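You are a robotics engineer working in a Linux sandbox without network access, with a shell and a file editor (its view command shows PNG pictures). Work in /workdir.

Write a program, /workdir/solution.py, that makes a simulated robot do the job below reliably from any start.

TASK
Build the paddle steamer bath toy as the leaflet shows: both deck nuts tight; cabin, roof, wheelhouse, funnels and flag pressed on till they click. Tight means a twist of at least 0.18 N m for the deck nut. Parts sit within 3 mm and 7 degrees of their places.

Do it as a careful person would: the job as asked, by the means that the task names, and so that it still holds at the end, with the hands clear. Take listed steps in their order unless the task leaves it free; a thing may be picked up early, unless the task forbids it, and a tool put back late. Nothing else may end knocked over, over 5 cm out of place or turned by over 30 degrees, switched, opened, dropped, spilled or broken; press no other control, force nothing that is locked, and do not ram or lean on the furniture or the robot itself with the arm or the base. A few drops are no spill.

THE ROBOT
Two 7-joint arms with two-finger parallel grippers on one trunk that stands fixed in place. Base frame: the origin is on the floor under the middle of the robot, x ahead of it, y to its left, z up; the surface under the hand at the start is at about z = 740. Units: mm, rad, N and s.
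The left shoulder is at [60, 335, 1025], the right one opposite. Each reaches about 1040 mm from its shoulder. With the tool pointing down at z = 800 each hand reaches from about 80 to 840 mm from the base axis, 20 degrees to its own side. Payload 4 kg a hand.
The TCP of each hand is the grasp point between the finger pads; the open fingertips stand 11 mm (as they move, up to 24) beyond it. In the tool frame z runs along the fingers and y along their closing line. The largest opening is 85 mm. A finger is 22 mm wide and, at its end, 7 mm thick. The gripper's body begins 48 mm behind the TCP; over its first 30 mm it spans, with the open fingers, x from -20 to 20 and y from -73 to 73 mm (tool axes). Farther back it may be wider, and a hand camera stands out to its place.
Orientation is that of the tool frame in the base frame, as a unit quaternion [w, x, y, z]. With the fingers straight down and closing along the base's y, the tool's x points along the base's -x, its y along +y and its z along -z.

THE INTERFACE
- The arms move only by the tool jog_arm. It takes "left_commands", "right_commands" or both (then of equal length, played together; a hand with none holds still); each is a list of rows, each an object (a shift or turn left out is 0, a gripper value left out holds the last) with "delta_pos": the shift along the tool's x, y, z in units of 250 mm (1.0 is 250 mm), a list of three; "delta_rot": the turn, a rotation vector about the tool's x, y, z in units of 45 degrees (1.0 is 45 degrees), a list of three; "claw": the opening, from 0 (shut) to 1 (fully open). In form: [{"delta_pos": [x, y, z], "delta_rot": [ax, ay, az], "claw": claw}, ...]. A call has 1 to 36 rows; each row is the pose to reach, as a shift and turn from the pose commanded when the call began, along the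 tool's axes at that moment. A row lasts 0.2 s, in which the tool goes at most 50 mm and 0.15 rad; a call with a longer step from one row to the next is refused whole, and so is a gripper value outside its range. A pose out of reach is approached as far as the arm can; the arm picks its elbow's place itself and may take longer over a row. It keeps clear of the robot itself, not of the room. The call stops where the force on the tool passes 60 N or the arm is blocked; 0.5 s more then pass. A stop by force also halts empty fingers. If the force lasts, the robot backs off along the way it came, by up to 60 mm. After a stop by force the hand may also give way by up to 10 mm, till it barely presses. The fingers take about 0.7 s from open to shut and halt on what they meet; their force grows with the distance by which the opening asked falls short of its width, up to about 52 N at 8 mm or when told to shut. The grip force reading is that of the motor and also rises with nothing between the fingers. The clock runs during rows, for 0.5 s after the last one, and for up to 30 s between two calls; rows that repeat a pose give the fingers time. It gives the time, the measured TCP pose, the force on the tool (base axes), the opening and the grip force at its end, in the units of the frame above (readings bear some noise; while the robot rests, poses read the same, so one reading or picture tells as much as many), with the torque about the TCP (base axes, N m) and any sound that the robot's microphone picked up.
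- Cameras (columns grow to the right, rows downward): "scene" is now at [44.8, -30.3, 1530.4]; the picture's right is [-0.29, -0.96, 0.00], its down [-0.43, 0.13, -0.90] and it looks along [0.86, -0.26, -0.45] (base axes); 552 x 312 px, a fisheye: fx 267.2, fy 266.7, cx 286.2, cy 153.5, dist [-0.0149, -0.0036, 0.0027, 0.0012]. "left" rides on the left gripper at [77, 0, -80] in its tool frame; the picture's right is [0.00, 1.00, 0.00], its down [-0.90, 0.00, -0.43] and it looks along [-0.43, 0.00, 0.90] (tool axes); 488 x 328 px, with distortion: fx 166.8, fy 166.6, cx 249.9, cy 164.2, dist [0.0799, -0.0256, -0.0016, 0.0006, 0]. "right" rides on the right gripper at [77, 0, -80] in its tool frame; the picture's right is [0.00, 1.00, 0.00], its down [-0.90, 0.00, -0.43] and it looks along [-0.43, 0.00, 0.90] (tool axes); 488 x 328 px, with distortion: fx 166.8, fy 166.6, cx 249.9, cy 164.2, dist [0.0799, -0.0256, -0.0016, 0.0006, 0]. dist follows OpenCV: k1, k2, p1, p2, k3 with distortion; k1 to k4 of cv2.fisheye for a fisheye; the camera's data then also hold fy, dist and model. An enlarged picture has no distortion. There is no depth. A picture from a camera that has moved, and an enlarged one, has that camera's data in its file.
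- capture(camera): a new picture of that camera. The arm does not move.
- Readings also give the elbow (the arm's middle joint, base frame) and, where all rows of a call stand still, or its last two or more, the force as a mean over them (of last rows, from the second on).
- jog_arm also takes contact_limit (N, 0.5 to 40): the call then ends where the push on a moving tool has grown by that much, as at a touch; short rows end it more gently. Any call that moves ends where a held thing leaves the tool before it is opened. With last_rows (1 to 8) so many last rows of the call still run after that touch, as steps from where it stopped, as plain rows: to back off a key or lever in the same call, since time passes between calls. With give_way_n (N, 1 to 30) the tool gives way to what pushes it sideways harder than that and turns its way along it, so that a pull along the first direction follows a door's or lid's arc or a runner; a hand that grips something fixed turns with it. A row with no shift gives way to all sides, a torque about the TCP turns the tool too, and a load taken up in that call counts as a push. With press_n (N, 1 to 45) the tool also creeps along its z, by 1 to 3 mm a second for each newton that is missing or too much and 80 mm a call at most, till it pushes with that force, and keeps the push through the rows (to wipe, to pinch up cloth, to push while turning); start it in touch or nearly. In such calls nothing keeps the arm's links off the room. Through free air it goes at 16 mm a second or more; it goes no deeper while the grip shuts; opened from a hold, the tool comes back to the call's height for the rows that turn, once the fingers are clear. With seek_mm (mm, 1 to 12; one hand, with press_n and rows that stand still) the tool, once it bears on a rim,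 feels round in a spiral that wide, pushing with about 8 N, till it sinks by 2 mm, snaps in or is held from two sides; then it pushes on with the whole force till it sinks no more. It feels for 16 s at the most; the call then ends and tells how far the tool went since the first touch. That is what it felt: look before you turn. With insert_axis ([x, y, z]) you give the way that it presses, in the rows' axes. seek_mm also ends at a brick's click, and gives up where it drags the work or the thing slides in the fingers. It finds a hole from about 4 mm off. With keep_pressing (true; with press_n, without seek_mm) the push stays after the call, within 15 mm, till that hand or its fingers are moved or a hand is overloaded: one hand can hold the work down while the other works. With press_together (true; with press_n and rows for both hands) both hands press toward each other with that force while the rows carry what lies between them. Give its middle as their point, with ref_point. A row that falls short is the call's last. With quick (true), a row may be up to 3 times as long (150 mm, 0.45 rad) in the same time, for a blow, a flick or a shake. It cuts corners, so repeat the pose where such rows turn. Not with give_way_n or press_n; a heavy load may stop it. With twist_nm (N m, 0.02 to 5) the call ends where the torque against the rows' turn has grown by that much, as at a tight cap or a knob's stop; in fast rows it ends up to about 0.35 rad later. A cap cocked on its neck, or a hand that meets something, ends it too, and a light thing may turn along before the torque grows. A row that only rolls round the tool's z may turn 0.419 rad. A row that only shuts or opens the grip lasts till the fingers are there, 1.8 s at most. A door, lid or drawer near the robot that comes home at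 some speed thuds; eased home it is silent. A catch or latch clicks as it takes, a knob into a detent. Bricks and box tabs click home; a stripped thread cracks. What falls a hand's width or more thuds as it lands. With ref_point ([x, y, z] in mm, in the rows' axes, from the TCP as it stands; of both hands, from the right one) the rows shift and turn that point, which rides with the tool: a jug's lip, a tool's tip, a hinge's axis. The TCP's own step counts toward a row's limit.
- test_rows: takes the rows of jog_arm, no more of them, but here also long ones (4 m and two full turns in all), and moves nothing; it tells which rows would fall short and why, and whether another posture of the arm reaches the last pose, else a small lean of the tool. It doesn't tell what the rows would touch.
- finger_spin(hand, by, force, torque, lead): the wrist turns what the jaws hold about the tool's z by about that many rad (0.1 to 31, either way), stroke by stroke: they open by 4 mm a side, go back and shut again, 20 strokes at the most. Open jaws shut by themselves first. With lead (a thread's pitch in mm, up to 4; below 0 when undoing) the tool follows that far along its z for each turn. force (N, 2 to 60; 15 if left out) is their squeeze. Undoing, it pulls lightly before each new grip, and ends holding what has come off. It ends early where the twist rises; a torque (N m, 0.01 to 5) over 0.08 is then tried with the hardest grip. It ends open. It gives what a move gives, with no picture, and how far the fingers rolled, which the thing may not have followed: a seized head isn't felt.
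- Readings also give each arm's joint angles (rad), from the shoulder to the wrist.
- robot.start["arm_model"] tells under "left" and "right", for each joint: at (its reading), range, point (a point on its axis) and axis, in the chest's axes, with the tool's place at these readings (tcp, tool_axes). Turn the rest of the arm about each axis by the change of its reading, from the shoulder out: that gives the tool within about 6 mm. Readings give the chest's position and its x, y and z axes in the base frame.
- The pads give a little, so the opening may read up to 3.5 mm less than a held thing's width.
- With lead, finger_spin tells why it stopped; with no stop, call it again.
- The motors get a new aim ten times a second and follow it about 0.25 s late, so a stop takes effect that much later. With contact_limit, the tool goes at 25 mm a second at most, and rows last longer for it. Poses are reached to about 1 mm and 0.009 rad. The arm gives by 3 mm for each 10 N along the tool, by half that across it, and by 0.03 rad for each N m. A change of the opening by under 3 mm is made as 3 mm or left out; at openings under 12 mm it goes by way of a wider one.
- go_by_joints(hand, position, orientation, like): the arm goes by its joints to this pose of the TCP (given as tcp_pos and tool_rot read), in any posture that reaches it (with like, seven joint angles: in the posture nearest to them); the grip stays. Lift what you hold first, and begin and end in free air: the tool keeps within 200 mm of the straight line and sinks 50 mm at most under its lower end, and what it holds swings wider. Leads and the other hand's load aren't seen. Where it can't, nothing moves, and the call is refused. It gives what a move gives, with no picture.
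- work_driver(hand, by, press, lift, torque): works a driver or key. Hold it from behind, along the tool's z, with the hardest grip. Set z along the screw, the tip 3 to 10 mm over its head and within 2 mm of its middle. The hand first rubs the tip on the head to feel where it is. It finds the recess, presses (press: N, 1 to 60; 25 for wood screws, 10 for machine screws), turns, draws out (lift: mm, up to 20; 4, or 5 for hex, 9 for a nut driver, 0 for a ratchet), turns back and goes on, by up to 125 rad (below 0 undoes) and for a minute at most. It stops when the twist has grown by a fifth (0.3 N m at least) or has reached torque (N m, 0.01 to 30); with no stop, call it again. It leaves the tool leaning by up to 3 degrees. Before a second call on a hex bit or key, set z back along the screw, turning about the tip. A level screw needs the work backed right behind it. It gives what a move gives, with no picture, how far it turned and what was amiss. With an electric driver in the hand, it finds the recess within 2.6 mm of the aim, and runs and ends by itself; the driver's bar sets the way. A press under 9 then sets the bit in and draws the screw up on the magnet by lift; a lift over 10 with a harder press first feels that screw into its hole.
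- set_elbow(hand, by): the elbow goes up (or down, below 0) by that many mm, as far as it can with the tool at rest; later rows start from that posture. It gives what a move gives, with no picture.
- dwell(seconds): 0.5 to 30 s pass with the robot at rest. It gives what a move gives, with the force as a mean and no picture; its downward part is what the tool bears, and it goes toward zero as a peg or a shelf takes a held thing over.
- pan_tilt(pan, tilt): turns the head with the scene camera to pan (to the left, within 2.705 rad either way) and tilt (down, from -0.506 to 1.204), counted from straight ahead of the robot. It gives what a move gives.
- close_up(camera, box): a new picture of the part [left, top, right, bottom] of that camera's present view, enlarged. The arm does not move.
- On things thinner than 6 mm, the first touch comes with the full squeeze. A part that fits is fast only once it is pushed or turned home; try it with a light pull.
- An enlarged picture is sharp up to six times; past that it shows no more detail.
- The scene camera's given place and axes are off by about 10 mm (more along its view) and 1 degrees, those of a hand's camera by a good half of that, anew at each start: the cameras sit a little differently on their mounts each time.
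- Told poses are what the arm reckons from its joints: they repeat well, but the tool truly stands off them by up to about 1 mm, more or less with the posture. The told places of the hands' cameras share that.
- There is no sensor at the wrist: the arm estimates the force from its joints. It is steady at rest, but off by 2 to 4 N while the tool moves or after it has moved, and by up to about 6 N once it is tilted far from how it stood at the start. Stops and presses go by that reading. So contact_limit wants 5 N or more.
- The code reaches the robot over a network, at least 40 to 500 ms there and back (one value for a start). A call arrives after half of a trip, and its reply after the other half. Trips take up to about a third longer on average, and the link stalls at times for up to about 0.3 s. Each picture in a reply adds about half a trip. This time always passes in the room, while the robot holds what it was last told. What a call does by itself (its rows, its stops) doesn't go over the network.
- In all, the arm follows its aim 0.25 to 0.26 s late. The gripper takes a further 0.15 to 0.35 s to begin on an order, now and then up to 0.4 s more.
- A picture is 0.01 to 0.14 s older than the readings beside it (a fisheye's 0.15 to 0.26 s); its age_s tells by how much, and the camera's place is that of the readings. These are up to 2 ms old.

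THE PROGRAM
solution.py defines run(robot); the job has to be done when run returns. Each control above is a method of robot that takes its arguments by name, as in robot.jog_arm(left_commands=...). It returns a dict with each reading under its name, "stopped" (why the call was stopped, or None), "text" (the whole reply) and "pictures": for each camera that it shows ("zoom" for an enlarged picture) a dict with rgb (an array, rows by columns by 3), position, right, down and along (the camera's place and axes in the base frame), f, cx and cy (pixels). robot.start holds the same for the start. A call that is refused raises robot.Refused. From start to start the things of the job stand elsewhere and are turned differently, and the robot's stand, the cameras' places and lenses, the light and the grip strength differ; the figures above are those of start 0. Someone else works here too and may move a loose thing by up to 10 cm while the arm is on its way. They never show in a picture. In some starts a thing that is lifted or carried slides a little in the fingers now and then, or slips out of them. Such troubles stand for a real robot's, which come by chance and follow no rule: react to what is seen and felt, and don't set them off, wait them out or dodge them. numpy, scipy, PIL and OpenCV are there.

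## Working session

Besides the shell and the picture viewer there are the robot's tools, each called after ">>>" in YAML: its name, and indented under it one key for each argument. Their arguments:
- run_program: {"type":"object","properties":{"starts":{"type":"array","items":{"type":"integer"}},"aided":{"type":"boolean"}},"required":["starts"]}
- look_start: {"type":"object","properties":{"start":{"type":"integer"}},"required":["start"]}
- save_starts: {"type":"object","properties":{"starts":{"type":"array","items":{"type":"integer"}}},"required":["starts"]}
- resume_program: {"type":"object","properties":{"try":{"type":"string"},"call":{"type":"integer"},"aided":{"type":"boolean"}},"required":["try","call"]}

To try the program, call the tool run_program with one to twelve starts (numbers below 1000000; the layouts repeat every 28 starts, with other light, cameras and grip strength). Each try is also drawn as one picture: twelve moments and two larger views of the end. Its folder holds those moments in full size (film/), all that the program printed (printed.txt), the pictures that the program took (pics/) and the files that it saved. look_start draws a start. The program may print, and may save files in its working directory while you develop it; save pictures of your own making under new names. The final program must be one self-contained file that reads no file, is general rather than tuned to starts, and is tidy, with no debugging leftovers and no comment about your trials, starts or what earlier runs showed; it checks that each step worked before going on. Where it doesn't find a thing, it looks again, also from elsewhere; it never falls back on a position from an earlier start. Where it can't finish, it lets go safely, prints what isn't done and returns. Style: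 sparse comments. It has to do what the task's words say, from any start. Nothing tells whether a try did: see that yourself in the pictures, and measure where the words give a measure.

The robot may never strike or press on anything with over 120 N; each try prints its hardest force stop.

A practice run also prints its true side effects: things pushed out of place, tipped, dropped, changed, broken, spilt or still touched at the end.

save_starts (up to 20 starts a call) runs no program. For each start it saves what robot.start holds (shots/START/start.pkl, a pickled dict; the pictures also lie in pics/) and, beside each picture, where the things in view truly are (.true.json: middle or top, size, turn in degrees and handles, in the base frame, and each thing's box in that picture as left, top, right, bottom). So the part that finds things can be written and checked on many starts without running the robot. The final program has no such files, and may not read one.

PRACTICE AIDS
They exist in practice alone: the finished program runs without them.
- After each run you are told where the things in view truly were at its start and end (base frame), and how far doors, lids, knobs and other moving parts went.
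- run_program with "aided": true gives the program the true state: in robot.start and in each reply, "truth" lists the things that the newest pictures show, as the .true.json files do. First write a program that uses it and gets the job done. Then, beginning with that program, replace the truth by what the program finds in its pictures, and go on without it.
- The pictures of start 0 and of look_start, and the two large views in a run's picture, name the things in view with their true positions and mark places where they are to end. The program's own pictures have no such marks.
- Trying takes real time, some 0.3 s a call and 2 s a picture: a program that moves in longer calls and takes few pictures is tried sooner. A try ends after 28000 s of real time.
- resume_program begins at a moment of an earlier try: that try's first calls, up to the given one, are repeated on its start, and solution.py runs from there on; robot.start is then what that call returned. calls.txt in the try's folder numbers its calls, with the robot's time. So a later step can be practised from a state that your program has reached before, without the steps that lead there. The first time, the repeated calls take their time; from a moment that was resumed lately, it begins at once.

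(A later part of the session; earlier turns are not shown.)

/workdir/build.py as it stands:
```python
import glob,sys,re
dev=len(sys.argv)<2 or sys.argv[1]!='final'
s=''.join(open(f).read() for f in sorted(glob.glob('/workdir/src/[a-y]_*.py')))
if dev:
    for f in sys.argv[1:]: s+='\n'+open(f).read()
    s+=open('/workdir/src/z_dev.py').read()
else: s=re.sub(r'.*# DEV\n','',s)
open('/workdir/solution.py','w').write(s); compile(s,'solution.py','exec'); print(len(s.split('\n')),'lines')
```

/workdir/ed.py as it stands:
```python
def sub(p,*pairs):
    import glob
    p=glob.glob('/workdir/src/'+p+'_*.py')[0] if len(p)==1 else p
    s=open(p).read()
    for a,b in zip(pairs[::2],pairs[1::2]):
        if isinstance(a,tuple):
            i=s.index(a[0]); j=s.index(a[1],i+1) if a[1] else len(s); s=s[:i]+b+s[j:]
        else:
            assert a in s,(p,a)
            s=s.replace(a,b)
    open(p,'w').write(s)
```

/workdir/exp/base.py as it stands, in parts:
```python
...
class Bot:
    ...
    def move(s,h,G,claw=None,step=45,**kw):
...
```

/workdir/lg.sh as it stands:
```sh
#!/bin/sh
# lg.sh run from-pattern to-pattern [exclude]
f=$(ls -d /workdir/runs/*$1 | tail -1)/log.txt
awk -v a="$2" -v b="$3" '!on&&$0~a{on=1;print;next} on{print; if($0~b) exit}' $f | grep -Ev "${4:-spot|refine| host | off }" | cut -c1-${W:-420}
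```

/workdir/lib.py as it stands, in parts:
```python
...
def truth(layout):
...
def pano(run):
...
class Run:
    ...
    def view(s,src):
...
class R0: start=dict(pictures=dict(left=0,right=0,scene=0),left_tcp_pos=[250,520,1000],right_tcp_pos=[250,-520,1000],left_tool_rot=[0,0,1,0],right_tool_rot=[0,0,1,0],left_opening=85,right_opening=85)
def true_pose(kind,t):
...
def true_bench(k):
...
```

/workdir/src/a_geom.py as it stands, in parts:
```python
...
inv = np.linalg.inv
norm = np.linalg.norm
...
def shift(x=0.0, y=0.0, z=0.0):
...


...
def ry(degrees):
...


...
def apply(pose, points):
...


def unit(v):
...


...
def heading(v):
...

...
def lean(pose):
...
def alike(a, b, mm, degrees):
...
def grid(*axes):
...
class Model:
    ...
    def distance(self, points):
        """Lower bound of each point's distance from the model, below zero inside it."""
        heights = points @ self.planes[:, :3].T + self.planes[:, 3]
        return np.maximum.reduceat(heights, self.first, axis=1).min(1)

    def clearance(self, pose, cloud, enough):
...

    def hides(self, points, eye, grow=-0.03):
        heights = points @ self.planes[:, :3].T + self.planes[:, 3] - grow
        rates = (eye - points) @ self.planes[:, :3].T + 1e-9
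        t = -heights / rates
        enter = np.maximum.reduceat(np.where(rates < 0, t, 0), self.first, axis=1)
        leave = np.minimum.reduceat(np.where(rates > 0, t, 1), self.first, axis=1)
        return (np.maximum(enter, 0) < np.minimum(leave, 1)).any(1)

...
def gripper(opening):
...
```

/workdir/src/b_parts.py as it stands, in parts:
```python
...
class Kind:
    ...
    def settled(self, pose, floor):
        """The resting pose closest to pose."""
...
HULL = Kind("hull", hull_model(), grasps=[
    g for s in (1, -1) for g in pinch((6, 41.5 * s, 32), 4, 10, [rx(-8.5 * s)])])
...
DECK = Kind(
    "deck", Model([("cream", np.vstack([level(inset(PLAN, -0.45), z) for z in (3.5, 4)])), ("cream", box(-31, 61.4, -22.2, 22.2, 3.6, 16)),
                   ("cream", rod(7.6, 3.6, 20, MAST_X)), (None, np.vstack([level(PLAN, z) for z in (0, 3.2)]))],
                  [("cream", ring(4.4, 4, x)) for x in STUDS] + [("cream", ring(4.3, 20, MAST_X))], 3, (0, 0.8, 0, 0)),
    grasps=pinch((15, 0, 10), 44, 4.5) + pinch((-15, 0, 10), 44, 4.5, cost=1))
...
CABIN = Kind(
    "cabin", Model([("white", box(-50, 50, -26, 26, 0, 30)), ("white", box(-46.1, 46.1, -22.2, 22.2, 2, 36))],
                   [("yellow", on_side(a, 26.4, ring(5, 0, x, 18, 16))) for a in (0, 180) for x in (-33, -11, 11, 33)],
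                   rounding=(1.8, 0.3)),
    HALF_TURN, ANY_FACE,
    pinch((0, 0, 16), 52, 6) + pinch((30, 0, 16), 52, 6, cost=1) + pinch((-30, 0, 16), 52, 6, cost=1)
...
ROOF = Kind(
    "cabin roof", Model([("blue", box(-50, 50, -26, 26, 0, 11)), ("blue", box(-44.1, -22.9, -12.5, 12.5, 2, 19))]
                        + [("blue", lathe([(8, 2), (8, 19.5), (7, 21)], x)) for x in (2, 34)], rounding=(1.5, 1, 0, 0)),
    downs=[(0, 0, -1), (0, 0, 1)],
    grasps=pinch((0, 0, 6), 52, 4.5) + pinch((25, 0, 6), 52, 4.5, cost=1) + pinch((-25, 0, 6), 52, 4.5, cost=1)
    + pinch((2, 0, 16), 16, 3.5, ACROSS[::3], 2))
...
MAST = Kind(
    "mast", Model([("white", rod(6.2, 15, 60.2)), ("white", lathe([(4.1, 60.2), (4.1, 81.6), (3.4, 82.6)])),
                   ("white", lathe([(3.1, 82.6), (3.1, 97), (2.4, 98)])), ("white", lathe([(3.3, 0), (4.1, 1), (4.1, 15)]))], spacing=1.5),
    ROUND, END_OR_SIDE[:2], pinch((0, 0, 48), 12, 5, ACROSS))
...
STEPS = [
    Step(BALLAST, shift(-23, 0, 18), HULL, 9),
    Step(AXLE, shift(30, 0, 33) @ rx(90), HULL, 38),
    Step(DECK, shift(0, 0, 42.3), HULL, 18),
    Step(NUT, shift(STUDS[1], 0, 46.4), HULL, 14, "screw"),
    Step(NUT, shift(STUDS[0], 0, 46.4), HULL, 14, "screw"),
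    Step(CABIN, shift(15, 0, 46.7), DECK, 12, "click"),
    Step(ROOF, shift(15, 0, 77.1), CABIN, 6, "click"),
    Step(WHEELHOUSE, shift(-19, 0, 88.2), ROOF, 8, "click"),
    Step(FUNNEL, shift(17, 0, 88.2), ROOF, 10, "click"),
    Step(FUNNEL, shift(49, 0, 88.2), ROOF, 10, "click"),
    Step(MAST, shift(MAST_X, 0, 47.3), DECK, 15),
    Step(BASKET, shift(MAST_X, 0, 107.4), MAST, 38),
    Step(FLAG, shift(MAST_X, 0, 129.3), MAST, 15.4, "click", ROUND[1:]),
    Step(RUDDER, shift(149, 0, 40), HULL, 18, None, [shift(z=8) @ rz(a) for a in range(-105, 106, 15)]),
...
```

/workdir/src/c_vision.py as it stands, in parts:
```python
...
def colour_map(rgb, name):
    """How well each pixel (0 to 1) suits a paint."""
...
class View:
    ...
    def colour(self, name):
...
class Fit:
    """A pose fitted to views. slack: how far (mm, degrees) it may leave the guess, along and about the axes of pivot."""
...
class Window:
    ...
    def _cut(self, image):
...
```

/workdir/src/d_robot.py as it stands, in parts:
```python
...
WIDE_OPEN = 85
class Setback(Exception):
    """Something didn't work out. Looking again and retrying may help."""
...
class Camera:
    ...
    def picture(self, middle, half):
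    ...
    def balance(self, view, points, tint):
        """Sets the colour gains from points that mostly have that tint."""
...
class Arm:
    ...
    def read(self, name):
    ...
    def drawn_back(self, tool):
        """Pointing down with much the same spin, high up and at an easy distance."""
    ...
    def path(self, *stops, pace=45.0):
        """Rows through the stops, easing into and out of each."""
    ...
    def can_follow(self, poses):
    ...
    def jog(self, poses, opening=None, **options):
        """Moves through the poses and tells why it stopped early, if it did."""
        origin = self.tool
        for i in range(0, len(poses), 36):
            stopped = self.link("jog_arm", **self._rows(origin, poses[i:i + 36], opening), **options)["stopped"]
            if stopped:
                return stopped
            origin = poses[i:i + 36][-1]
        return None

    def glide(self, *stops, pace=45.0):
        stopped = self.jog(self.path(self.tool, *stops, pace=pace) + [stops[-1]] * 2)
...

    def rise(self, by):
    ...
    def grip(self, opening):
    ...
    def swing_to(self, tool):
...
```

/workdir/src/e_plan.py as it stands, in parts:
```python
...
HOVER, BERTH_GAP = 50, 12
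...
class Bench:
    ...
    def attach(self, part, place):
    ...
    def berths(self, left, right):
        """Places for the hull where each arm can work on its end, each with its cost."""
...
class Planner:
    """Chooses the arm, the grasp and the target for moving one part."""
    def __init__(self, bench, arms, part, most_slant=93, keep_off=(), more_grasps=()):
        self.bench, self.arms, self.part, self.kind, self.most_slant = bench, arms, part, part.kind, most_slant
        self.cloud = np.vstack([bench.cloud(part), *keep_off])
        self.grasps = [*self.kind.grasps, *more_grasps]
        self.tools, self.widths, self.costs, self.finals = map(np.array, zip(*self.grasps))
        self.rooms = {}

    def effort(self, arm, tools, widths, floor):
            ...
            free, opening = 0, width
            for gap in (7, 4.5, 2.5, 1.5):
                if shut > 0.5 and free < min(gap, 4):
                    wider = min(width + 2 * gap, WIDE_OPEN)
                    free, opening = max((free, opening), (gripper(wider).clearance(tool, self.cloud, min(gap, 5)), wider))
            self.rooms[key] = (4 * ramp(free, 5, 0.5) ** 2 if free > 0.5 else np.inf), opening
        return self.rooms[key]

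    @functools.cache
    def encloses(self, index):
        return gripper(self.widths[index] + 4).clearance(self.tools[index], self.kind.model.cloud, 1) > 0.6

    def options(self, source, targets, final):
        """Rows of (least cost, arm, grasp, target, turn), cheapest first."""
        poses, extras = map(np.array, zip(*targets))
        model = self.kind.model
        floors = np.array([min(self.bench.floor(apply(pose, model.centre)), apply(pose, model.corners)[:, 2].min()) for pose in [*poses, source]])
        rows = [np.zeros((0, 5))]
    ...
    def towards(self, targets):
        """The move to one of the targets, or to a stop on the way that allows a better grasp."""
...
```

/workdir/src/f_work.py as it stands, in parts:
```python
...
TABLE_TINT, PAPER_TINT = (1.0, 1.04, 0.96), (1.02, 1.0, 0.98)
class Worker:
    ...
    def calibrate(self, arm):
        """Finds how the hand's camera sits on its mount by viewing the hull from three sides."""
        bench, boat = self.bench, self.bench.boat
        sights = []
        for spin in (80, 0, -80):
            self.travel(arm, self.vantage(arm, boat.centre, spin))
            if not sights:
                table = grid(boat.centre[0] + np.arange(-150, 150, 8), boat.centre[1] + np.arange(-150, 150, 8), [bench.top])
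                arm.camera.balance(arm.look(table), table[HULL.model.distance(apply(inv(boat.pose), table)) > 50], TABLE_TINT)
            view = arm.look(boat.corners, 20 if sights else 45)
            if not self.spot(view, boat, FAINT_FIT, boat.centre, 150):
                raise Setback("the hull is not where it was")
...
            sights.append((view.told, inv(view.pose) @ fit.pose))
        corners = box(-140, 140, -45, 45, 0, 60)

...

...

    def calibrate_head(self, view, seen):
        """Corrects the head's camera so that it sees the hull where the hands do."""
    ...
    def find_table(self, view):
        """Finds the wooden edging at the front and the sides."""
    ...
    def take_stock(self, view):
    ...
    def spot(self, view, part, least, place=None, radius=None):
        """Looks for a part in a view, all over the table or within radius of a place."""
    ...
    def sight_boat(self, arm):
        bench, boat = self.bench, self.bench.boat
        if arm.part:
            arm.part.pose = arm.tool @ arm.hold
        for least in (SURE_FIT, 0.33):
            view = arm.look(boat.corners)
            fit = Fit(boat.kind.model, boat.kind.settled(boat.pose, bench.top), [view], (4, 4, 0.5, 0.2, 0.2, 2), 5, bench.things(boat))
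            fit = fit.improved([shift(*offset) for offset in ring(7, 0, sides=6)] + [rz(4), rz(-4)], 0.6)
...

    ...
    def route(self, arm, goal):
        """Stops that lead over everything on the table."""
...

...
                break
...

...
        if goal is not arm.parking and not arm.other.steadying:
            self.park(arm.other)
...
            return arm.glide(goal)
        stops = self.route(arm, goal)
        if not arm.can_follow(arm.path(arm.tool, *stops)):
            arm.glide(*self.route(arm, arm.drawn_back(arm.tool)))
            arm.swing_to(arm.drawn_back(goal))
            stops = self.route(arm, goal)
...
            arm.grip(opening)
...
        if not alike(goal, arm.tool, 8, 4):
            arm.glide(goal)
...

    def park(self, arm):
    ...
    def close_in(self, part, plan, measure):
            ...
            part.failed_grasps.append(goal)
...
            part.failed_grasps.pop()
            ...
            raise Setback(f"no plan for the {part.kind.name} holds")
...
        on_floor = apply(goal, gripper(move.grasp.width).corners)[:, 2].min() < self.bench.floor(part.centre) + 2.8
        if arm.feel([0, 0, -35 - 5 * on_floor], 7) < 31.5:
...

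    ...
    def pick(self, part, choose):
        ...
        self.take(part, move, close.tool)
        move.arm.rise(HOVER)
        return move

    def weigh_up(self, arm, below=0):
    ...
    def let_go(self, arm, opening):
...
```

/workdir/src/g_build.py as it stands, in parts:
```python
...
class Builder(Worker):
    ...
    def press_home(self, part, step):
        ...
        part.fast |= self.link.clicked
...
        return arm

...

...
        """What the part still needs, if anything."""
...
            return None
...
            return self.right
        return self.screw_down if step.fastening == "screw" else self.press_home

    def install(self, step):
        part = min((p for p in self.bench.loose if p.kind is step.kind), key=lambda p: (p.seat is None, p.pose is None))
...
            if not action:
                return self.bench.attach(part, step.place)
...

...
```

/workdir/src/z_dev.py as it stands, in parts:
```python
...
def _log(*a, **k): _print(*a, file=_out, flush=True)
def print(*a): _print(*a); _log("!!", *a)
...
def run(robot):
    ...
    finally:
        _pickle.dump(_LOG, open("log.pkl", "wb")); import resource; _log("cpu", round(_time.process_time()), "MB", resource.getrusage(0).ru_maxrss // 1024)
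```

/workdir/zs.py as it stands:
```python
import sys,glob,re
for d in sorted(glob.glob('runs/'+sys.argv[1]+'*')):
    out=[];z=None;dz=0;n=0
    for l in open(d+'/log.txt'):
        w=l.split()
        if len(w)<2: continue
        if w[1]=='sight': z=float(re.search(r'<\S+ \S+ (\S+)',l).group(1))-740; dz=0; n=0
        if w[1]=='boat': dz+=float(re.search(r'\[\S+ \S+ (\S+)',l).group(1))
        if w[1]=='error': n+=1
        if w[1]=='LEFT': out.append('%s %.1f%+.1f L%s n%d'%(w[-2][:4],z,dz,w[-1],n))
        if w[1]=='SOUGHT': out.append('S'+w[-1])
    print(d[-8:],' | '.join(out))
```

```bash
cd /workdir && python3 - <<'E'
from ed import sub
sub('b','shift(0, 0, 42), HULL','shift(0, 0, 42.3), HULL','0, 46), HULL','0, 46.4), HULL','shift(15, 0, 46), DECK','shift(15, 0, 46.7), DECK',
 'shift(15, 0, 76), CABIN','shift(15, 0, 77.1), CABIN','0, 87), ROOF','0, 88.2), ROOF','0, 47), DECK','0, 47.3), DECK','0, 107), MAST','0, 107.4), MAST','0, 129), MAST','0, 129.3), MAST')
sub('d','''        if stopped:
            raise Setback(f"the {self.name} arm was stopped: {stopped}")
''','''        if stopped or norm(self.read("wrist_force")) > 13:
            raise Setback(f"the {self.name} arm {stopped or 'has met something'}")
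''')
sub('f','''            fit = Fit(HULL.model, boat.pose, [view], (10, 10, 25, 2, 2, 2), 14, pivot=view.pose)
''','''            ray = unit(boat.centre - view.pose[:3, 3])
            fit = max((Fit(HULL.model, shift(*depth * ray) @ pose, [view], (10, 10, 25, 2, 2, 2), 14, pivot=view.pose)
                       for pose in (boat.pose, HULL.settled(boat.pose, bench.top)) for depth in (0, -14, 14)), key=lambda f: f.score)
''',
'''        bodies = [(arm.shape, np.eye(4))] + ([(arm.part.kind.model, arm.hold)] if arm.part else [])
''','''        if arm.part:
            bodies = [(arm.shape, np.eye(4)), (arm.part.kind.model, arm.hold)]
        else:
            bodies = [(gripper(opening), np.eye(4)) for opening in (WIDE_OPEN, 40, 10)]
''',
('''    def travel(self, arm, goal):''','''        if not alike(goal, arm.tool, 8, 4):'''),
'''    def widest(self, tool, opening):
        """How far the fingers are free to open there, from that opening on."""
        cloud = self.bench.cloud()
        for wider in range(10, WIDE_OPEN + 1, 15):
            if wider > opening and gripper(wider).clearance(tool, cloud, 10) < 10:
                break
            opening = max(opening, wider)
        return opening

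    def travel(self, arm, goal, least_opening=0):
        if goal is not arm.parking and not arm.other.steadying:
            self.park(arm.other)
        opening = arm.opening if arm.part else self.widest(goal, least_opening)
        if alike(goal, arm.tool, 15, 12) and opening > arm.opening - 3:
            return arm.glide(goal)
        stops = self.route(arm, goal)
        if not arm.can_follow(arm.path(arm.tool, *stops)):
            arm.glide(*self.route(arm, arm.drawn_back(arm.tool)))
            arm.swing_to(arm.drawn_back(goal))
            stops = self.route(arm, goal)
        if abs(opening - arm.opening) > 3 and not arm.part:
            arm.glide(*stops[:-1])
            arm.grip(opening)
            stops = [goal]
        arm.glide(*stops, pace=22 if arm.part else 45)
''',
'self.travel(arm, shift(z=HOVER) @ goal)','self.travel(arm, shift(z=HOVER) @ goal, move.opening)',
'''        arm.glide(arm.tool @ inv(view.tool) @ shift(z=35) @ goal, opening=move.opening if move.grasp.width else 0)
''','''        arm.grip(move.opening if move.grasp.width else 0)
        arm.glide(arm.tool @ inv(view.tool) @ shift(z=35) @ goal)
''',
'''        arm.rise(HOVER)
        arm.grip(WIDE_OPEN)
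''','''        arm.rise(HOVER)
        arm.grip(self.widest(arm.tool, opening))
''')
sub('d','def glide(self, *stops, opening=None, pace=45.0)','def glide(self, *stops, pace=45.0)','+ [stops[-1]] * 2, opening)','+ [stops[-1]] * 2)')
sub('g','''        arm.rise(HOVER)
        arm.grip(WIDE_OPEN)
''','''        self.let_go(arm, 0)
''',
('''    def next_action(''','''            if not action:'''),
'''    def next_action(self, part, step, leeway):
        """What the part still needs, if anything."""
        offset = inv(part.seat) @ part.pose
        aligned = abs(heading(offset[:3, 0])) < 3 + leeway
        straight = aligned and norm(offset[:2, 3]) < 2 + leeway and lean(offset) < 5.5 + leeway
        if step.fastening == "click" and part.fast:
            return self.right if step.askew and not aligned else None
        if offset[2, 3] < 2 + leeway and (part.fast if step.fastening else straight):
            return None
        if offset[2, 3] > step.entry - 1 or not step.fastening or step.askew and not aligned:
            return self.right
        return self.screw_down if step.fastening == "screw" else self.press_home

    def install(self, step):
        part = min((p for p in self.bench.loose if p.kind is step.kind), key=lambda p: (p.seat is None, p.pose is None))
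        for leeway in np.linspace(0, 2.4, 7):
            action = self.next_action(part, step, leeway)
''')
sub('z','''_log("cpu", round(_time.process_time()))''','''import resource; _log("cpu", round(_time.process_time()), "MB", resource.getrusage(0).ru_maxrss // 1024)''')
E
python3 build.py; cat > t_mem.py <<'E'
from lib import *
import resource
def mem(s): print(s,resource.getrusage(0).ru_maxrss//1024,round(time.process_time()),flush=True)
mem('load'); w=true_bench(0); b=w.bench; mem('bench')
B=b.berths(*w.arms); mem('berths'); m=Planner(b,w.arms,b.boat).towards(B); b.boat.pose=m.target; mem('hull')
for step in STEPS:
    part=next(p for p in b.loose if p.kind is step.kind); seat=b.boat.pose@step.place
    m=Planner(b,w.arms,part).towards([(seat, 0)] + [(seat @ a, 2) for a in step.askew]); b.attach(part,step.place); mem(step.kind.name)
E
python3 t_mem.py | tr '\n' '|'; ls -la runs/022_start84/log.pkl; tail -1 runs/020_start66/log.txt
```

```text
1871 lines
load 127 1|bench 127 1|berths 127 2|hull 127 2|ballast block 146 3|paddle wheel axle 175 4|deck 200 4|deck nut 225 6|deck nut 238 7|cabin 249 8|cabin roof 281 8|wheelhouse 287 9|funnel 315 10|funnel 334 10|mast 394 11|lookout basket 412 13|flag 433 13|rudder 474 14|-rw-r--r-- 1 agent agent 13446323 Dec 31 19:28 runs/022_start84/log.pkl
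cpu 154
```

```bash
cd /workdir && python3 - <<'E'
from ed import sub
sub('g','''        offset = inv(part.seat) @ part.pose
        aligned''','''        if part.seat is None:
            return self.bring
        offset = inv(part.seat) @ part.pose
        aligned''')
sub('e','''    @functools.cache
    def encloses''','''    def _encloses''','''        self.rooms = {}
''','''        self.rooms, self.encloses = {}, functools.cache(self._encloses)
''')
sub('a','''        heights = points @ self.planes[:, :3].T + self.planes[:, 3]
        return np.maximum.reduceat(heights, self.first, axis=1).min(1)
''','''        heights = (batch @ self.planes[:, :3].T + self.planes[:, 3] for batch in np.array_split(points, 1 + len(points) // 500))
        return np.concatenate([np.maximum.reduceat(h, self.first, axis=1).min(1) for h in heights])
''','''    def hides(self, points, eye, grow=-0.03):
''','''    def hides(self, points, eye, grow=-0.03):
        if len(points) > 500:
            eye = np.broadcast_to(eye, points.shape)
            return np.concatenate([self.hides(points[i:i + 500], eye[i:i + 500], grow) for i in range(0, len(points), 500)])
''')
E
python3 build.py; python3 t_mem.py | tr '\n' '|'; cat ts.sh t_survey.py
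```

```text
1875 lines
load 108 1|bench 108 1|berths 108 2|hull 115 2|ballast block 115 3|paddle wheel axle 124 3|deck 138 4|deck nut 141 6|deck nut 141 7|cabin 143 7|cabin roof 148 8|wheelhouse 148 8|funnel 149 9|funnel 149 10|mast 150 11|lookout basket 151 12|flag 151 13|rudder 152 13|python3 t_survey.py runs/012_start3? runs/011_start3[2347] > /tmp/a.txt 2>&1 &  python3 t_survey.py runs/011_start36 runs/011_start5? ; wait; cat /tmp/a.txt
from lib import *
import lib
ims=[]
class R: start=dict(pictures=dict(left=0,right=0,scene=0))
for run in sys.argv[1:]:
    pic=pano(run); w=Worker(R); b=w.bench; tr=truth(int(run.split('start')[1])); out=[]
    def nt(*a):
        if a[0]=='spot': out.append(a[1].split()[-1][:5]+(' %.2f'%a[2] if len(a)>2 else ' NONE'))
    w.head.balance(w.head.view(pic), grid(range(540, 860, 10), range(-560, 561, 10), [b.top]), TABLE_TINT)
    w.spot(w.head.view(pic),b.leaflet); w.head.balance(w.head.view(pic),w.paper(),PAPER_TINT); v=w.head.view(pic)
    w.spot(v,b.boat); seen=b.boat.centre; t=[t for t in tr if 'hull' in t['name']][0]
    yaw=heading(b.boat.pose[:3,0]); k=[k for k in t if 'turn' in k or 'yaw' in k][0]; yaw+=wrap(2*(t[k]-yaw))/2
    b.boat.pose=shift(*t['centre'][:2],740)@rz(yaw)@shift(-8); w.calibrate_head(v,seen); v=w.head.view(pic)
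    lib.note=nt; t0=time.time(); w.find_table(v); w.take_stock(v); lib.note=lambda *a:0
    print(run,b.area,'%.0fs'%(time.time()-t0),'|'.join(out)); 
    e={p:min([p.centre-t['centre'] for t in tr if p.kind.name.split()[-1]==t['name'].split()[-1]],key=norm,default=None) for p in b.loose if p.pose is not None}
    print('   far:',[(p.kind.name,x.round().tolist()) for p,x in e.items() if x is not None and norm(x)>5],'missing',[p.kind.name for p in b.loose if p.pose is None])
    im=overlay(v,[(p.kind.model,p.pose) for p in [b.leaflet,b.boat,*b.trays,*b.loose] if p.pose is not None],1); ims.append(im[50:600,150:1600])
mosaic(ims[:3],1)
```

```bash
cd /workdir && python3 - <<'E'
from ed import sub
sub('f','for tries_left in range(7)[::-1]:','for tries_left in range(TRIES)[::-1]:','''TABLE_TINT, PAPER_TINT = (1.0, 1.04, 0.96), (1.02, 1.0, 0.98)
''','''TABLE_TINT, PAPER_TINT = (1.0, 1.04, 0.96), (1.02, 1.0, 0.98)
TRIES = 8
''')
sub('z','_LOG = dict(','TRIES = 4\n_LOG = dict(')
E
python3 build.py
```

```text
1877 lines
```

>>> run_program:
  starts: [114,115,116,117,125,127,134]

```text
start 114: the program ran to its end; ended at 2010 s after 843 calls; force stops 0; side effects: none; picture: runs/023_start114/film.png
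truly, at the start (base frame, mm): steamer hull middle [678.0, 11.0, 770.0], turned -24.0 degrees; ballast block middle [594.0, 234.0, 757.0], turned -92.0 degrees; paddle wheel axle middle [742.0, 226.0, 773.0], turned -92.0 degrees; steamer deck middle [701.0, 339.0, 754.0], turned -2.0 degrees; steamer mast middle [725.0, -398.0, 793.0], turned -90.0 degrees; lookout basket middle [577.0, -344.0, 751.0], turned -90.0 degrees; steamer rudder middle [663.0, -408.0, 752.0], turned 174.0 degrees; deck nut middle [587.0, -214.0, 752.0], turned 163.0 degrees; deck nut middle [593.0, -290.0, 752.0], turned 50.0 degrees; steamer cabin middle [788.0, -258.0, 762.0], turned -90.0 degrees; cabin roof middle [705.0, -258.0, 754.0], turned -90.0 degrees; steamer wheelhouse middle [876.0, -339.0, 753.0], turned 39.0 degrees; steamer funnel middle [701.0, -167.0, 751.0], turned -121.0 degrees; steamer funnel middle [618.0, -155.0, 751.0], turned -73.0 degrees; mast flag middle [652.0, -317.0, 748.0], turned -178.0 degrees; grey toy tray middle [700.0, 287.0, 745.0], turned -92.0 degrees
truly, at the end (base frame, mm): steamer hull middle [608.0, 11.0, 770.0], turned -121.0 degrees; ballast block middle [625.0, 37.0, 758.0], turned -122.0 degrees; paddle wheel axle middle [597.0, -8.0, 773.0], turned -121.0 degrees; steamer deck middle [612.0, 17.0, 792.0], turned -121.0 degrees; steamer mast middle [670.0, 113.0, 836.0], turned -162.0 degrees; lookout basket middle [670.0, 113.0, 854.0], turned -41.0 degrees; steamer rudder middle [529.0, -119.0, 771.0], turned -121.0 degrees; deck nut middle [650.0, 79.0, 795.0], turned 101.0 degrees; deck nut middle [559.0, -69.0, 795.0], turned 94.0 degrees; steamer cabin middle [605.0, 4.0, 805.0], turned -121.0 degrees; cabin roof middle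 [605.0, 4.0, 828.0], turned -121.0 degrees; steamer wheelhouse middle [622.0, 32.0, 841.0], turned 59.0 degrees; steamer funnel middle [603.0, 3.0, 850.0], turned 180.0 degrees; steamer funnel middle [587.0, -25.0, 850.0], turned -166.0 degrees; mast flag middle [665.0, 105.0, 880.0], turned -122.0 degrees
The steamer is built.

start 115: the simulator could not run this start; take another

start 116: the program ran to its end; ended at 1976 s after 758 calls; force stops 0; side effects: none; picture: runs/023_start116/film.png
truly, at the start (base frame, mm): steamer hull middle [683.0, -6.0, 770.0], turned 39.0 degrees; ballast block middle [610.0, 209.0, 757.0], turned 174.0 degrees; paddle wheel axle middle [733.0, 235.0, 773.0], turned -93.0 degrees; steamer deck middle [693.0, 349.0, 754.0], turned -3.0 degrees; steamer mast middle [725.0, -448.0, 793.0], turned -90.0 degrees; lookout basket middle [694.0, -448.0, 751.0], turned -93.0 degrees; steamer rudder middle [575.0, -407.0, 750.0], turned 40.0 degrees; deck nut middle [584.0, -193.0, 748.0], turned 115.0 degrees; deck nut middle [566.0, -304.0, 752.0], turned -171.0 degrees; steamer cabin middle [788.0, -308.0, 762.0], turned -90.0 degrees; cabin roof middle [705.0, -308.0, 754.0], turned -90.0 degrees; steamer wheelhouse middle [874.0, -327.0, 753.0], turned -33.0 degrees; steamer funnel middle [635.0, -278.0, 766.0], turned -90.0 degrees; steamer funnel middle [719.0, -399.0, 755.0], turned -172.0 degrees; mast flag middle [676.0, -395.0, 748.0], turned -153.0 degrees; green toy tray middle [685.0, -360.0, 760.0], turned -90.0 degrees
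truly, at the end (base frame, mm): steamer hull middle [626.0, -13.0, 770.0], turned -75.0 degrees; ballast block middle [618.0, 17.0, 758.0], turned -75.0 degrees; paddle wheel axle middle [632.0, -34.0, 773.0], turned -75.0 degrees; steamer deck middle [624.0, -5.0, 792.0], turned -75.0 degrees; steamer mast middle [595.0, 103.0, 836.0], turned -36.0 degrees; lookout basket middle [595.0, 103.0, 854.0], turned 86.0 degrees; steamer rudder middle [664.0, -160.0, 771.0], turned -76.0 degrees; deck nut middle [606.0, 65.0, 795.0], turned -128.0 degrees; deck nut middle [649.0, -104.0, 795.0], turned -84.0 degrees; steamer cabin middle [628.0, -20.0, 805.0], turned 105.0 degrees; cabin roof middle [628.0, -20.0, 828.0], turned -75.0 degrees; steamer wheelhouse middle [619.0, 12.0, 841.0], turned 105.0 degrees; steamer funnel middle [628.0, -22.0, 850.0], turned -21.0 degrees; steamer funnel middle [636.0, -53.0, 850.0], turned 179.0 degrees; mast flag middle [598.0, 94.0, 880.0], turned -75.0 degrees
The steamer is built.

start 117: the program ran to its end; ended at 2054 s after 827 calls; force stops 0; side effects: none; picture: runs/023_start117/film.png
truly, at the start (base frame, mm): steamer hull middle [680.0, 125.0, 770.0], turned 33.0 degrees; ballast block middle [600.0, 372.0, 757.0], turned -86.0 degrees; paddle wheel axle middle [748.0, 380.0, 773.0], turned -86.0 degrees; steamer deck middle [694.0, 489.0, 754.0], turned 4.0 degrees; steamer mast middle [725.0, -298.0, 793.0], turned -90.0 degrees; lookout basket middle [577.0, -244.0, 751.0], turned -90.0 degrees; steamer rudder middle [679.0, -286.0, 749.0], turned -132.0 degrees; deck nut middle [595.0, -43.0, 748.0], turned -94.0 degrees; deck nut middle [776.0, -298.0, 752.0], turned 82.0 degrees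; steamer cabin middle [788.0, -158.0, 762.0], turned -90.0 degrees; cabin roof middle [705.0, -158.0, 754.0], turned -90.0 degrees; steamer wheelhouse middle [866.0, -223.0, 753.0], turned -7.0 degrees; steamer funnel middle [619.0, -254.0, 755.0], turned -103.0 degrees; steamer funnel middle [735.0, -240.0, 755.0], turned -62.0 degrees; mast flag middle [687.0, -85.0, 750.0], turned -98.0 degrees; green toy tray middle [685.0, -210.0, 760.0], turned -90.0 degrees
truly, at the end (base frame, mm): steamer hull middle [613.0, 154.0, 770.0], turned -120.0 degrees; ballast block middle [629.0, 181.0, 758.0], turned -120.0 degrees; paddle wheel axle middle [601.0, 135.0, 773.0], turned -121.0 degrees; steamer deck middle [618.0, 161.0, 792.0], turned -120.0 degrees; steamer mast middle [674.0, 258.0, 836.0], turned -138.0 degrees; lookout basket middle [674.0, 258.0, 854.0], turned -166.0 degrees; steamer rudder middle [536.0, 22.0, 771.0], turned -120.0 degrees; deck nut middle [565.0, 73.0, 795.0], turned -16.0 degrees; deck nut middle [653.0, 223.0, 795.0], turned 9.0 degrees; steamer cabin middle [610.0, 148.0, 805.0], turned -120.0 degrees; cabin roof middle [610.0, 148.0, 828.0], turned -120.0 degrees; steamer wheelhouse middle [627.0, 177.0, 841.0], turned 60.0 degrees; steamer funnel middle [593.0, 119.0, 850.0], turned -165.0 degrees; steamer funnel middle [609.0, 147.0, 850.0], turned 150.0 degrees; mast flag middle [669.0, 250.0, 880.0], turned -122.0 degrees
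Trying again: the flag is not where it was
Trying again: the flag is not on the boat
The steamer is built.

start 125: the program ran to its end; ended at 1917 s after 768 calls; force stops 0; side effects: none; picture: runs/023_start125/film.png
truly, at the start (base frame, mm): steamer hull middle [746.0, -97.0, 770.0], turned 124.0 degrees; ballast block middle [564.0, 174.0, 757.0], turned -85.0 degrees; paddle wheel axle middle [712.0, 184.0, 773.0], turned -85.0 degrees; steamer deck middle [657.0, 292.0, 754.0], turned 5.0 degrees; steamer mast middle [725.0, -498.0, 793.0], turned -90.0 degrees; lookout basket middle [688.0, -488.0, 751.0], turned 133.0 degrees; steamer rudder middle [613.0, -504.0, 749.0], turned -14.0 degrees; deck nut middle [580.0, -358.0, 752.0], turned 9.0 degrees; deck nut middle [585.0, -261.0, 748.0], turned 178.0 degrees; steamer cabin middle [788.0, -358.0, 762.0], turned -90.0 degrees; cabin roof middle [705.0, -358.0, 754.0], turned -90.0 degrees; steamer wheelhouse middle [869.0, -397.0, 753.0], turned 7.0 degrees; steamer funnel middle [702.0, -441.0, 755.0], turned 28.0 degrees; steamer funnel middle [635.0, -384.0, 766.0], turned -90.0 degrees; mast flag middle [624.0, -426.0, 748.0], turned 35.0 degrees; green toy tray middle [685.0, -410.0, 760.0], turned -90.0 degrees
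truly, at the end (base frame, mm): steamer hull middle [609.0, -54.0, 770.0], turned -123.0 degrees; ballast block middle [626.0, -28.0, 758.0], turned -123.0 degrees; paddle wheel axle middle [597.0, -73.0, 773.0], turned -123.0 degrees; steamer deck middle [614.0, -47.0, 792.0], turned -123.0 degrees; steamer mast middle [675.0, 46.0, 836.0], turned 12.0 degrees; lookout basket middle [675.0, 46.0, 854.0], turned -7.0 degrees; steamer rudder middle [527.0, -183.0, 771.0], turned -120.0 degrees; deck nut middle [558.0, -133.0, 795.0], turned -3.0 degrees; deck nut middle [652.0, 13.0, 795.0], turned 134.0 degrees; steamer cabin middle [605.0, -60.0, 805.0], turned -123.0 degrees; cabin roof middle [605.0, -60.0, 828.0], turned -123.0 degrees; steamer wheelhouse middle [623.0, -32.0, 841.0], turned 57.0 degrees; steamer funnel middle [587.0, -88.0, 850.0], turned -166.0 degrees; steamer funnel middle [604.0, -62.0, 850.0], turned -138.0 degrees; mast flag middle [670.0, 38.0, 880.0], turned -124.0 degrees
The steamer is built.

start 127: the simulator could not run this start; take another

start 134: the simulator could not run this start; take another
```

```bash
cd /workdir; for d in runs/022_start{86,88,97,99,101,106} runs/023_start{115,127,134}; do echo "$d $(wc -l < $d/log.txt) $(stat -c %y $d/solution.py | cut -c12-19) $(stat -c %y $d/log.txt | cut -c12-19) $(tail -n1 $d/log.txt | cut -c1-90) $(tail -n1 $d/printed.txt)"; done; python3 st.py 023 | cut -c1-400; tail -qn1 runs/023_start{114,116,117,125}/log.txt; df -h /workdir /tmp | cat; du -sh runs
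```

```text
runs/022_start86 10 17:44:15 17:49:10   c15 jog r 624.3 -18.4 901.1 F -2 2 1 o 85.0 0  
runs/022_start88 21 17:43:11 17:45:00   c30 jog l 252.5 521.3 999.6 F 1 -0 -0 o 85.3 0  
runs/022_start97 19 17:43:42 17:49:03   c24 jog r 708.0 -129.0 898.6 F 0 -2 -0 o 85.0 0  Trying again: the views of the hull don't agree
runs/022_start99 25 17:43:11 17:49:08 #26 spot grey tray 0.59 1.00 <699.3 358.8 739.7 r -2.6 0.5 -6.8> 
runs/022_start101 27 17:43:42 17:57:00 #37 spot paddle wheel axle 0.84 1.00 <738.6 187.1 772.7 h 155.6 89.9 -177.7> 
runs/022_start106 27 17:43:43 17:56:52 #25 spot paddle wheel axle 0.82 1.00 <772.6 328.6 772.3 h -178.7 91.3 -2.7> 
runs/023_start115 39 20:06:34 20:09:01 #41 spot lookout basket 0.74 1.00 <632.0 -53.5 739.9 r 0.3 1.4 -6.6> 
runs/023_start127 42 20:06:36 20:09:24   c35 jog r 543.6 -8.1 815.5 F -2 -1 1 o 85.2 0  
runs/023_start134 51 20:06:08 20:09:28   c42 jog l 720.6 21.9 834.7 F 0 0 0 o 3.8 40  
114 L2 | bloc | axle | deck | nut sc sc | nut sc | cabi stage pr *32 | roof H#291(0.88 2mm 0d) pr *32 | whee pr *32 | funn pr *32 | funn pr *20 | mast | bask | flag H#467(0.70 4mm 1d) H#474(0.72 4mm 0d) ri pr *20 | rudd stage H#527(0.64 2mm 8d) ri [The steamer is built.]
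115 L3 
116 L4 ..| cabi stage pr *32 | roof H#269(0.86 3mm 0d) pr *32 | whee pr *32 | funn *20 | funn pr *32 | mast | bask | flag ri pr *20 | rudd stage ri [The steamer is built.]
117 L5 ..| cabi pr *45 | roof H#229(0.88 3mm 0d) pr *32 | whee pr *32 | funn pr *20 | funn pr *20 | mast | bask | flag [flag is not where it was] | flag stage H#424(0.51 3mm 27d) H#445(0.73 4mm 0d) S13.94 H#460(0.74 4mm 0d) thud [flag is not on boat] | flag pr *20 | rudd ri [The steamer is built.]
125 L13 ..| cabi stage pr *32 | roof pr *45 | whee H#298(0.61 1mm 8d) S3.62 pr *20 | funn *20 | funn S2.78 pr *20 | mast | bask | flag ri pr * | rudd stage ri [The steamer is built.]
127 L15 
134 L22 
cpu 240 MB 639
cpu 226 MB 542
cpu 287 MB 625
cpu 259 MB 577
Filesystem      Size  Used Avail Use% Mounted on
/dev/vda        252G  3.6G   78G   5% /
/dev/vda        252G  3.6G   78G   5% /
2.1G	runs
```

```bash
cd /workdir && cat > t_survey.py <<'E'
from lib import *
import lib,resource
ims=[]
for run in sys.argv[1:]:
    pic=pano(run); w=Worker(R0); b=w.bench; tr=truth(int(run.split('start')[1])); out=[]
    def nt(*a):
        if a[0]=='spot' and (len(a)<3 or a[2]<.62): out.append(a[1].split()[-1][:5]+(' %.2f'%a[2] if len(a)>2 else ' NONE'))
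    w.head.balance(w.head.view(pic), grid(range(540, 860, 10), range(-560, 561, 10), [b.top]), TABLE_TINT)
    w.spot(w.head.view(pic),b.leaflet,.2); w.head.balance(w.head.view(pic),apply(b.leaflet.pose @ ry(30), grid([0], range(-180, 181, 12), range(20, 101, 10))),PAPER_TINT)
    w.spot(w.head.view(pic),b.boat,.2); seen=b.boat.pose; t=[t for t in tr if 'hull' in t['name']][0]
    b.boat.pose=true_pose(HULL,t); w.calibrate_head(w.head.view(pic),seen); v=w.head.view(pic)
    lib.note=nt; t0=time.time(); w.find_table(v); w.take_stock(v); lib.note=lambda *a:0
    e={p:min([p.centre-t['centre'] for t in tr if p.kind.name.split()[-1]==t['name'].split()[-1]],key=norm,default=None) for p in b.loose if p.pose is not None}
    print(run[-8:],v.size,b.area,'%.0fs'%(time.time()-t0),'|'.join(out),'far:',[(p.kind.name,x.round().tolist()) for p,x in e.items() if x is not None and norm(x)>5],'missing',[p.kind.name for p in b.loose if p.pose is None],'MB',resource.getrusage(0).ru_maxrss//1024)
    del v
E
python3 t_survey.py runs/023_start114
python3 - <<'E'
from ed import sub
sub('c','''        self.paint = functools.cache(lambda colour: self._cut(view.colour(colour)))
        self.response = functools.cache(self._response)
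''','''        self.paints, self.responses = {}, {}
''','''    def _response(self, colour, outline, sector):
''','''    def response(self, colour, outline, sector):
        if colour not in self.paints:
            self.paints[colour] = self._cut(self.view.colour(colour))
        if (colour, outline, sector) not in self.responses:
            self.responses[colour, outline, sector] = self._response(self.paints[colour], outline, sector)
        return self.responses[colour, outline, sector]

    def _response(self, paint, outline, sector):
''','np.roll(self.paint(colour),','np.roll(paint,',
'self._maps[name] = colour_map(self.rgb, name).astype(np.float32)','self._maps[name] = np.vstack([colour_map(band, name) for band in np.array_split(self.rgb, 8)], dtype=np.float32)',
'(picture["rgb"] * gains).astype(np.float32)','picture["rgb"].astype(np.float32) * np.float32(gains)',
'raster = np.stack(np.meshgrid(*map(np.arange, view.size)), -1)','raster = np.indices(view.size, np.int16).T')
E
python3 t_survey.py runs/023_start114; python3 -c "import numpy; print(numpy.__version__)"
```

```text
start114 [1725  653] [ 502. 1080. -578.  596.] 13s  far: [('rudder', [5.0, -5.0, -7.0])] missing [] MB 635
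start114 [1725  653] [ 502. 1080. -578.  596.] 13s  far: [] missing [] MB 227
2.3.5
```

```bash
cd /workdir && W=170 sh lg.sh 023_start117 "ACTION bring flag" "not on the boat" " host | boat |refine|sight" | grep -Ev "^  c[0-9]+ jog [lr] [0-9.]+ [-0-9. ]+F[-0-9 ]+o [0-9. ]+$"; grep -E "fin [lr]" runs/023_start114/log.txt | cut -c1-330 | head -5;  grep "RESULT deck nut" runs/023_start114/log.txt
```

```text
#391 ACTION bring flag 1562.2
#391 plan flag right False 10.70 32 46 46 [689.2 -85.0 763.4 0.00 -0.00 0.00 161.0] [623.3 -158.2 768.0 -0.07 0.01 0.00 -111.5]
#394 spot flag 0.46 0.86 <701.6 -75.5 745.4 h -79.6 90.1 -169.6>
#396 plan flag right False 11.70 34 48 48 [692.7 -85.8 763.2 -0.00 0.00 0.00 -9.01] [624.2 -158.4 767.6 0.00 -0.00 0.00 -8.47]
#400 spot flag 0.45 0.96 <692.8 -76.3 741.9 h -116.0 7.6 -149.1>
#402 plan flag left True 3.79 12 26 26 [690.5 -72.5 771.3 -0.26 -0.10 -0.00 -126.6] [677.2 261.8 898.1 -0.30 0.17 0.00 -120.4]
#404 spot flag 0.34 0.82 <681.7 -69.9 746.2 h 17.5 89.2 -72.3>
#406 spot flag 0.38 1.00 <679.8 -73.9 745.8 h 82.3 90.1 -7.8>
!! Trying again: the flag is not where it was
#406 ACTION bring flag 1617.3
#410 spot flag 0.50 0.89 <700.5 -77.4 746.2 h -97.1 91.9 172.5>
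#411 spot flag 0.71 0.88 <700.5 -77.7 746.5 h -97.2 93.6 172.2>
#411 plan flag right False 11.97 34 48 48 [689.2 -84.5 763.2 -0.00 0.00 0.00 -27.8] [625.5 -158.4 767.4 0.00 0.06 0.00 -8.44]
#413 spot flag 0.43 1.00 <699.2 -77.1 746.0 h 81.6 90.3 171.7>
#415 plan flag right False 9.54 22 36 36 [689.7 -65.9 764.1 -0.00 0.00 0.00 -98.3] [624.0 -160.0 768.3 0.00 -0.00 0.00 123.5]
#418 spot flag 0.46 0.83 <699.6 -76.5 746.4 h -98.0 91.7 171.6>
#420 plan flag right False 11.66 22 36 36 [689.4 -68.7 766.8 -0.00 0.00 0.00 -97.6] [620.8 -144.3 770.8 -0.00 0.00 0.00 -78.5]
  c642 jog r contact=7 689.1 -69.3 765.6 F 0 2 2 o 36.1 0 
#422 off <0.7 -0.5 -1.1 r -0.1 0.1 4.4>
#424 hold 0.51 0.75 <-1.7 0.8 2.6 h -8.0 17.8 18.8>
  c650 jog r contact=6 621.1 -150.5 771.7 F 1 2 2 o 22.1 52 TOUCH
#426 spot flag 0.81 1.00 <635.1 -151.5 750.2 h -85.1 90.8 -175.2>
#428 plan flag left True 6.70 12 26 26 [622.7 -148.1 772.3 -0.20 -0.02 -0.00 -174.9] [671.1 278.9 881.2 -1.56 -0.21 -0.00 -82.5]
#431 spot flag 0.72 1.00 <635.5 -152.6 750.6 h -83.7 92.1 -174.2>
#433 plan flag left True 6.30 12 26 26 [623.1 -149.4 772.4 -0.20 -0.02 -0.00 -174.2] [671.1 278.9 881.2 -1.56 -0.21 -0.00 -82.5]
  c663 jog l contact=7 622.5 -149.3 771.0 F 1 -1 1 o 26.0 0 TOUCH
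#435 off <0.5 -0.4 -0.9 r -0.0 -0.5 -0.3>
#438 hold 0.65 0.43 <0.2 0.1 0.1 r -0.2 0.3 0.3>
#440 error [0.80 0.39 -27.9] 0.89
#441 hold 0.62 0.42 <-0.1 -0.0 0.1 r -0.3 0.3 0.3>
#443 error [0.26 -0.81 -0.45] 0.85
#445 hold 0.73 0.38 <-2.5 -0.3 3.5 r -0.1 0.1 0.2>
#447 error [-1.22 3.73 2.81] 3.92
#448 hold 0.65 0.42 <0.1 0.0 -0.1 r 0.0 0.1 0.0>
#450 error [0.33 -0.10 -0.84] 0.35
  c683 jog l contact=8 670.2 281.4 896.5 F -0 -1 1 o 12.3 52 TOUCH
#450 LEFT flag 13.94
  c684 jog l contact=12 671.0 282.0 896.5 F -0 -1 1 o 12.3 52 TOUCH
  c686 jog l press_n=12 seek_mm=3 672.2 283.1 896.5 F 1 -1 8 o 12.3 52 the left tool went since the first touch: [2.1, 1.0, 0.0]
#450 SOUGHT flag 13.94
#456 hold 0.65 0.43 <-0.0 0.0 0.1 r -0.1 0.2 0.0>
#458 error [-2.36 -0.19 -10.88] 2.37
#460 hold 0.74 0.40 <-2.3 -0.3 3.3 r 0.1 -0.0 -0.1>
#462 error [-1.03 3.29 2.00] 3.45
#463 hold 0.65 0.43 <0.2 0.0 -0.3 r 0.1 0.1 0.0>
#465 error [-0.17 -0.91 0.11] 0.92
#466 hold 0.64 0.43 <0.2 0.0 -0.4 r 0.1 0.1 0.0>
#468 error [0.71 -0.33 -0.50] 0.78
#469 hold 0.65 0.43 <0.2 0.1 -0.3 r 0.1 0.1 0.1>
#471 error [-0.08 -0.28 0.15] 0.29
  c706 jog l contact=8 670.7 284.9 897.1 F 1 -2 1 o 12.3 51 TOUCH
#471 LEFT flag 12.65
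  c707 jog l contact=12 671.2 285.2 896.8 F 2 -2 2 o 12.3 52 TOUCH
  c708 jog l 670.4 285.0 895.8 F 2 -3 1 o 26.0 0 heard: thud
#479 RESULT flag 0.01 0.99 <-0.5 0.0 12.0 h 104.9 2.0 -156.9>
!! Trying again: the flag is not on the boat
  c208 fin r by=22 force=20 torque=0.27 lead=1.25 558.4 -72.3 820.8 F 1 -0 1 o 40.9 0 fingers rolled: 13.614 | strokes: 5
  c209 fin r by=22 force=20 torque=0.27 lead=1.25 558.1 -72.4 820.7 F -1 -2 3 o 40.3 0 fingers rolled: 15.708 | strokes: 6
  c210 fin r by=22 force=20 torque=0.27 lead=1.25 557.4 -71.9 827.3 F -2 -0 2 o 0.0 34 fingers rolled: 8.29 | strokes: 4 | stopped: the grip shut on nothing
  c238 fin r by=22 force=20 torque=0.27 lead=1.25 555.0 -71.6 814.3 F 2 -0 1 o 40.0 0 fingers rolled: 0.192 | strokes: 2 | stopped: the twist at the wrist rose to the torque asked for
  c299 fin l by=22 force=20 torque=0.27 lead=1.25 647.6 76.6 820.5 F 2 1 -1 o 40.3 0 fingers rolled: 13.614 | strokes: 5
#161 RESULT deck nut 0.67 1.00 <0.4 -0.2 7.5 r 0.2 0.5 0.0>
#166 RESULT deck nut 0.72 1.00 <-0.1 0.1 8.3 r -0.1 -0.1 0.0>
#171 RESULT deck nut 0.66 1.00 <0.2 -0.0 1.2 r -0.1 0.2 -0.0>
#176 RESULT deck nut 0.70 0.90 <0.2 0.2 0.8 r -0.4 0.4 -0.0>
#180 RESULT deck nut 0.71 0.76 <0.3 0.4 0.6 r -0.3 0.1 -0.0>
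#205 RESULT deck nut 0.56 1.00 <0.2 0.5 5.5 r -0.6 0.1 -0.0>
#210 RESULT deck nut 0.62 1.00 <-0.0 0.1 8.0 r 0.2 -0.2 -0.0>
#215 RESULT deck nut 0.71 0.76 <0.2 0.6 0.4 r 0.4 -0.2 -0.0>
```

```bash
cd /workdir && python3 zs.py 023 | sed 's/ -\?[0-9.]*[+-][0-9.]* L/ /g' | cut -c1-260; for s in 116 117; do grep -B1 -E "fin [lr]" runs/023_start$s/log.txt | sed 's/by=.*lead=1.25//; s/contact=7//' | awk '{printf "%s ", $6}'; echo; done; grep -h "^#61 hold" runs/022_start84/log.txt; grep -hE "^#(72|121) hold" runs/022_start89/log.txt runs/022_start100/log.txt;  grep -h "^#298 hold" runs/023_start125/log.txt; grep -hE "^#(467|474) hold" runs/023_start114/log.txt;  S=1.25 C=3 python3 vf.py 023_start117 441 445 434:1 023_start114 467 474 023_start125 298
```

```text
start114 bloc -1.59 n4 | axle 0.55 n3 | deck 0.41 n7 | nut 7.41 n5 | nut 8.43 n4 | cabi 1.57 n6 | roof 1.08 n3 | whee 2.00 n5 | funn 1.96 n2 | funn 1.84 n5 | mast 0.45 n2 | bask 0.23 n7 | flag 0.94 n7 | rudd 10.71 n5
start115 
start116 bloc -0.81 n6 | axle 0.31 n2 | deck 0.44 n6 | nut 7.10 n2 | nut 7.55 n5 | cabi 1.67 n6 | roof 0.79 n6 | whee 1.25 n4 | funn 1.90 n5 | funn 10.56 n6 | mast 0.09 n2 | bask -1.17 n3 | flag 0.20 n3 | rudd -1.94 n5
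start117 bloc 1.87 n2 | axle 0.42 n4 | deck 0.05 n2 | nut 7.93 n3 | nut 14.04 n2 | cabi 2.84 n5 | roof 1.29 n5 | whee 1.90 n4 | funn 2.19 n3 | funn 1.92 n4 | mast -1.19 n4 | bask -0.23 n4 | flag 13.94 n4 | S13.94 | flag 12.65 n5 | flag 0.99 n2 | rudd -2.18 n2
start125 bloc 0.27 n6 | axle 0.39 n6 | deck 0.38 n4 | nut 8.07 n6 | nut 7.95 n4 | cabi 1.79 n2 | roof 2.32 n2 | whee 10.72 n4 | S3.62 | funn 2.09 n3 | funn 11.88 n4 | S2.78 | mast 0.15 n5 | bask -0.10 n2 | flag 1.91 n5 | rudd -2.06 n7
start127 
start134 
820.1 819.5 818.1 817.7  821.0 817.9 816.8 816.5 
820.7 818.4 816.3 816.4  822.1 821.1 819.3 820.0 
#61 hold 0.70 0.79 <-2.5 0.2 2.8 r 0.0 -0.9 0.2>
#72 hold 0.67 0.81 <0.1 0.3 4.5 r -0.0 0.2 -0.1>
#121 hold 0.90 0.73 <-0.1 0.1 5.3 r -0.1 0.9 0.0>
#121 hold 0.79 0.74 <-0.2 0.0 4.7 r 0.0 0.4 0.0>
#298 hold 0.61 0.81 <-0.5 0.2 -0.4 r -0.0 -8.3 -0.1>
#467 hold 0.70 0.36 <2.2 0.0 -3.6 r 0.3 -1.2 -0.6>
#474 hold 0.72 0.32 <-2.3 0.1 3.6 r 0.2 -0.1 -0.2>
```

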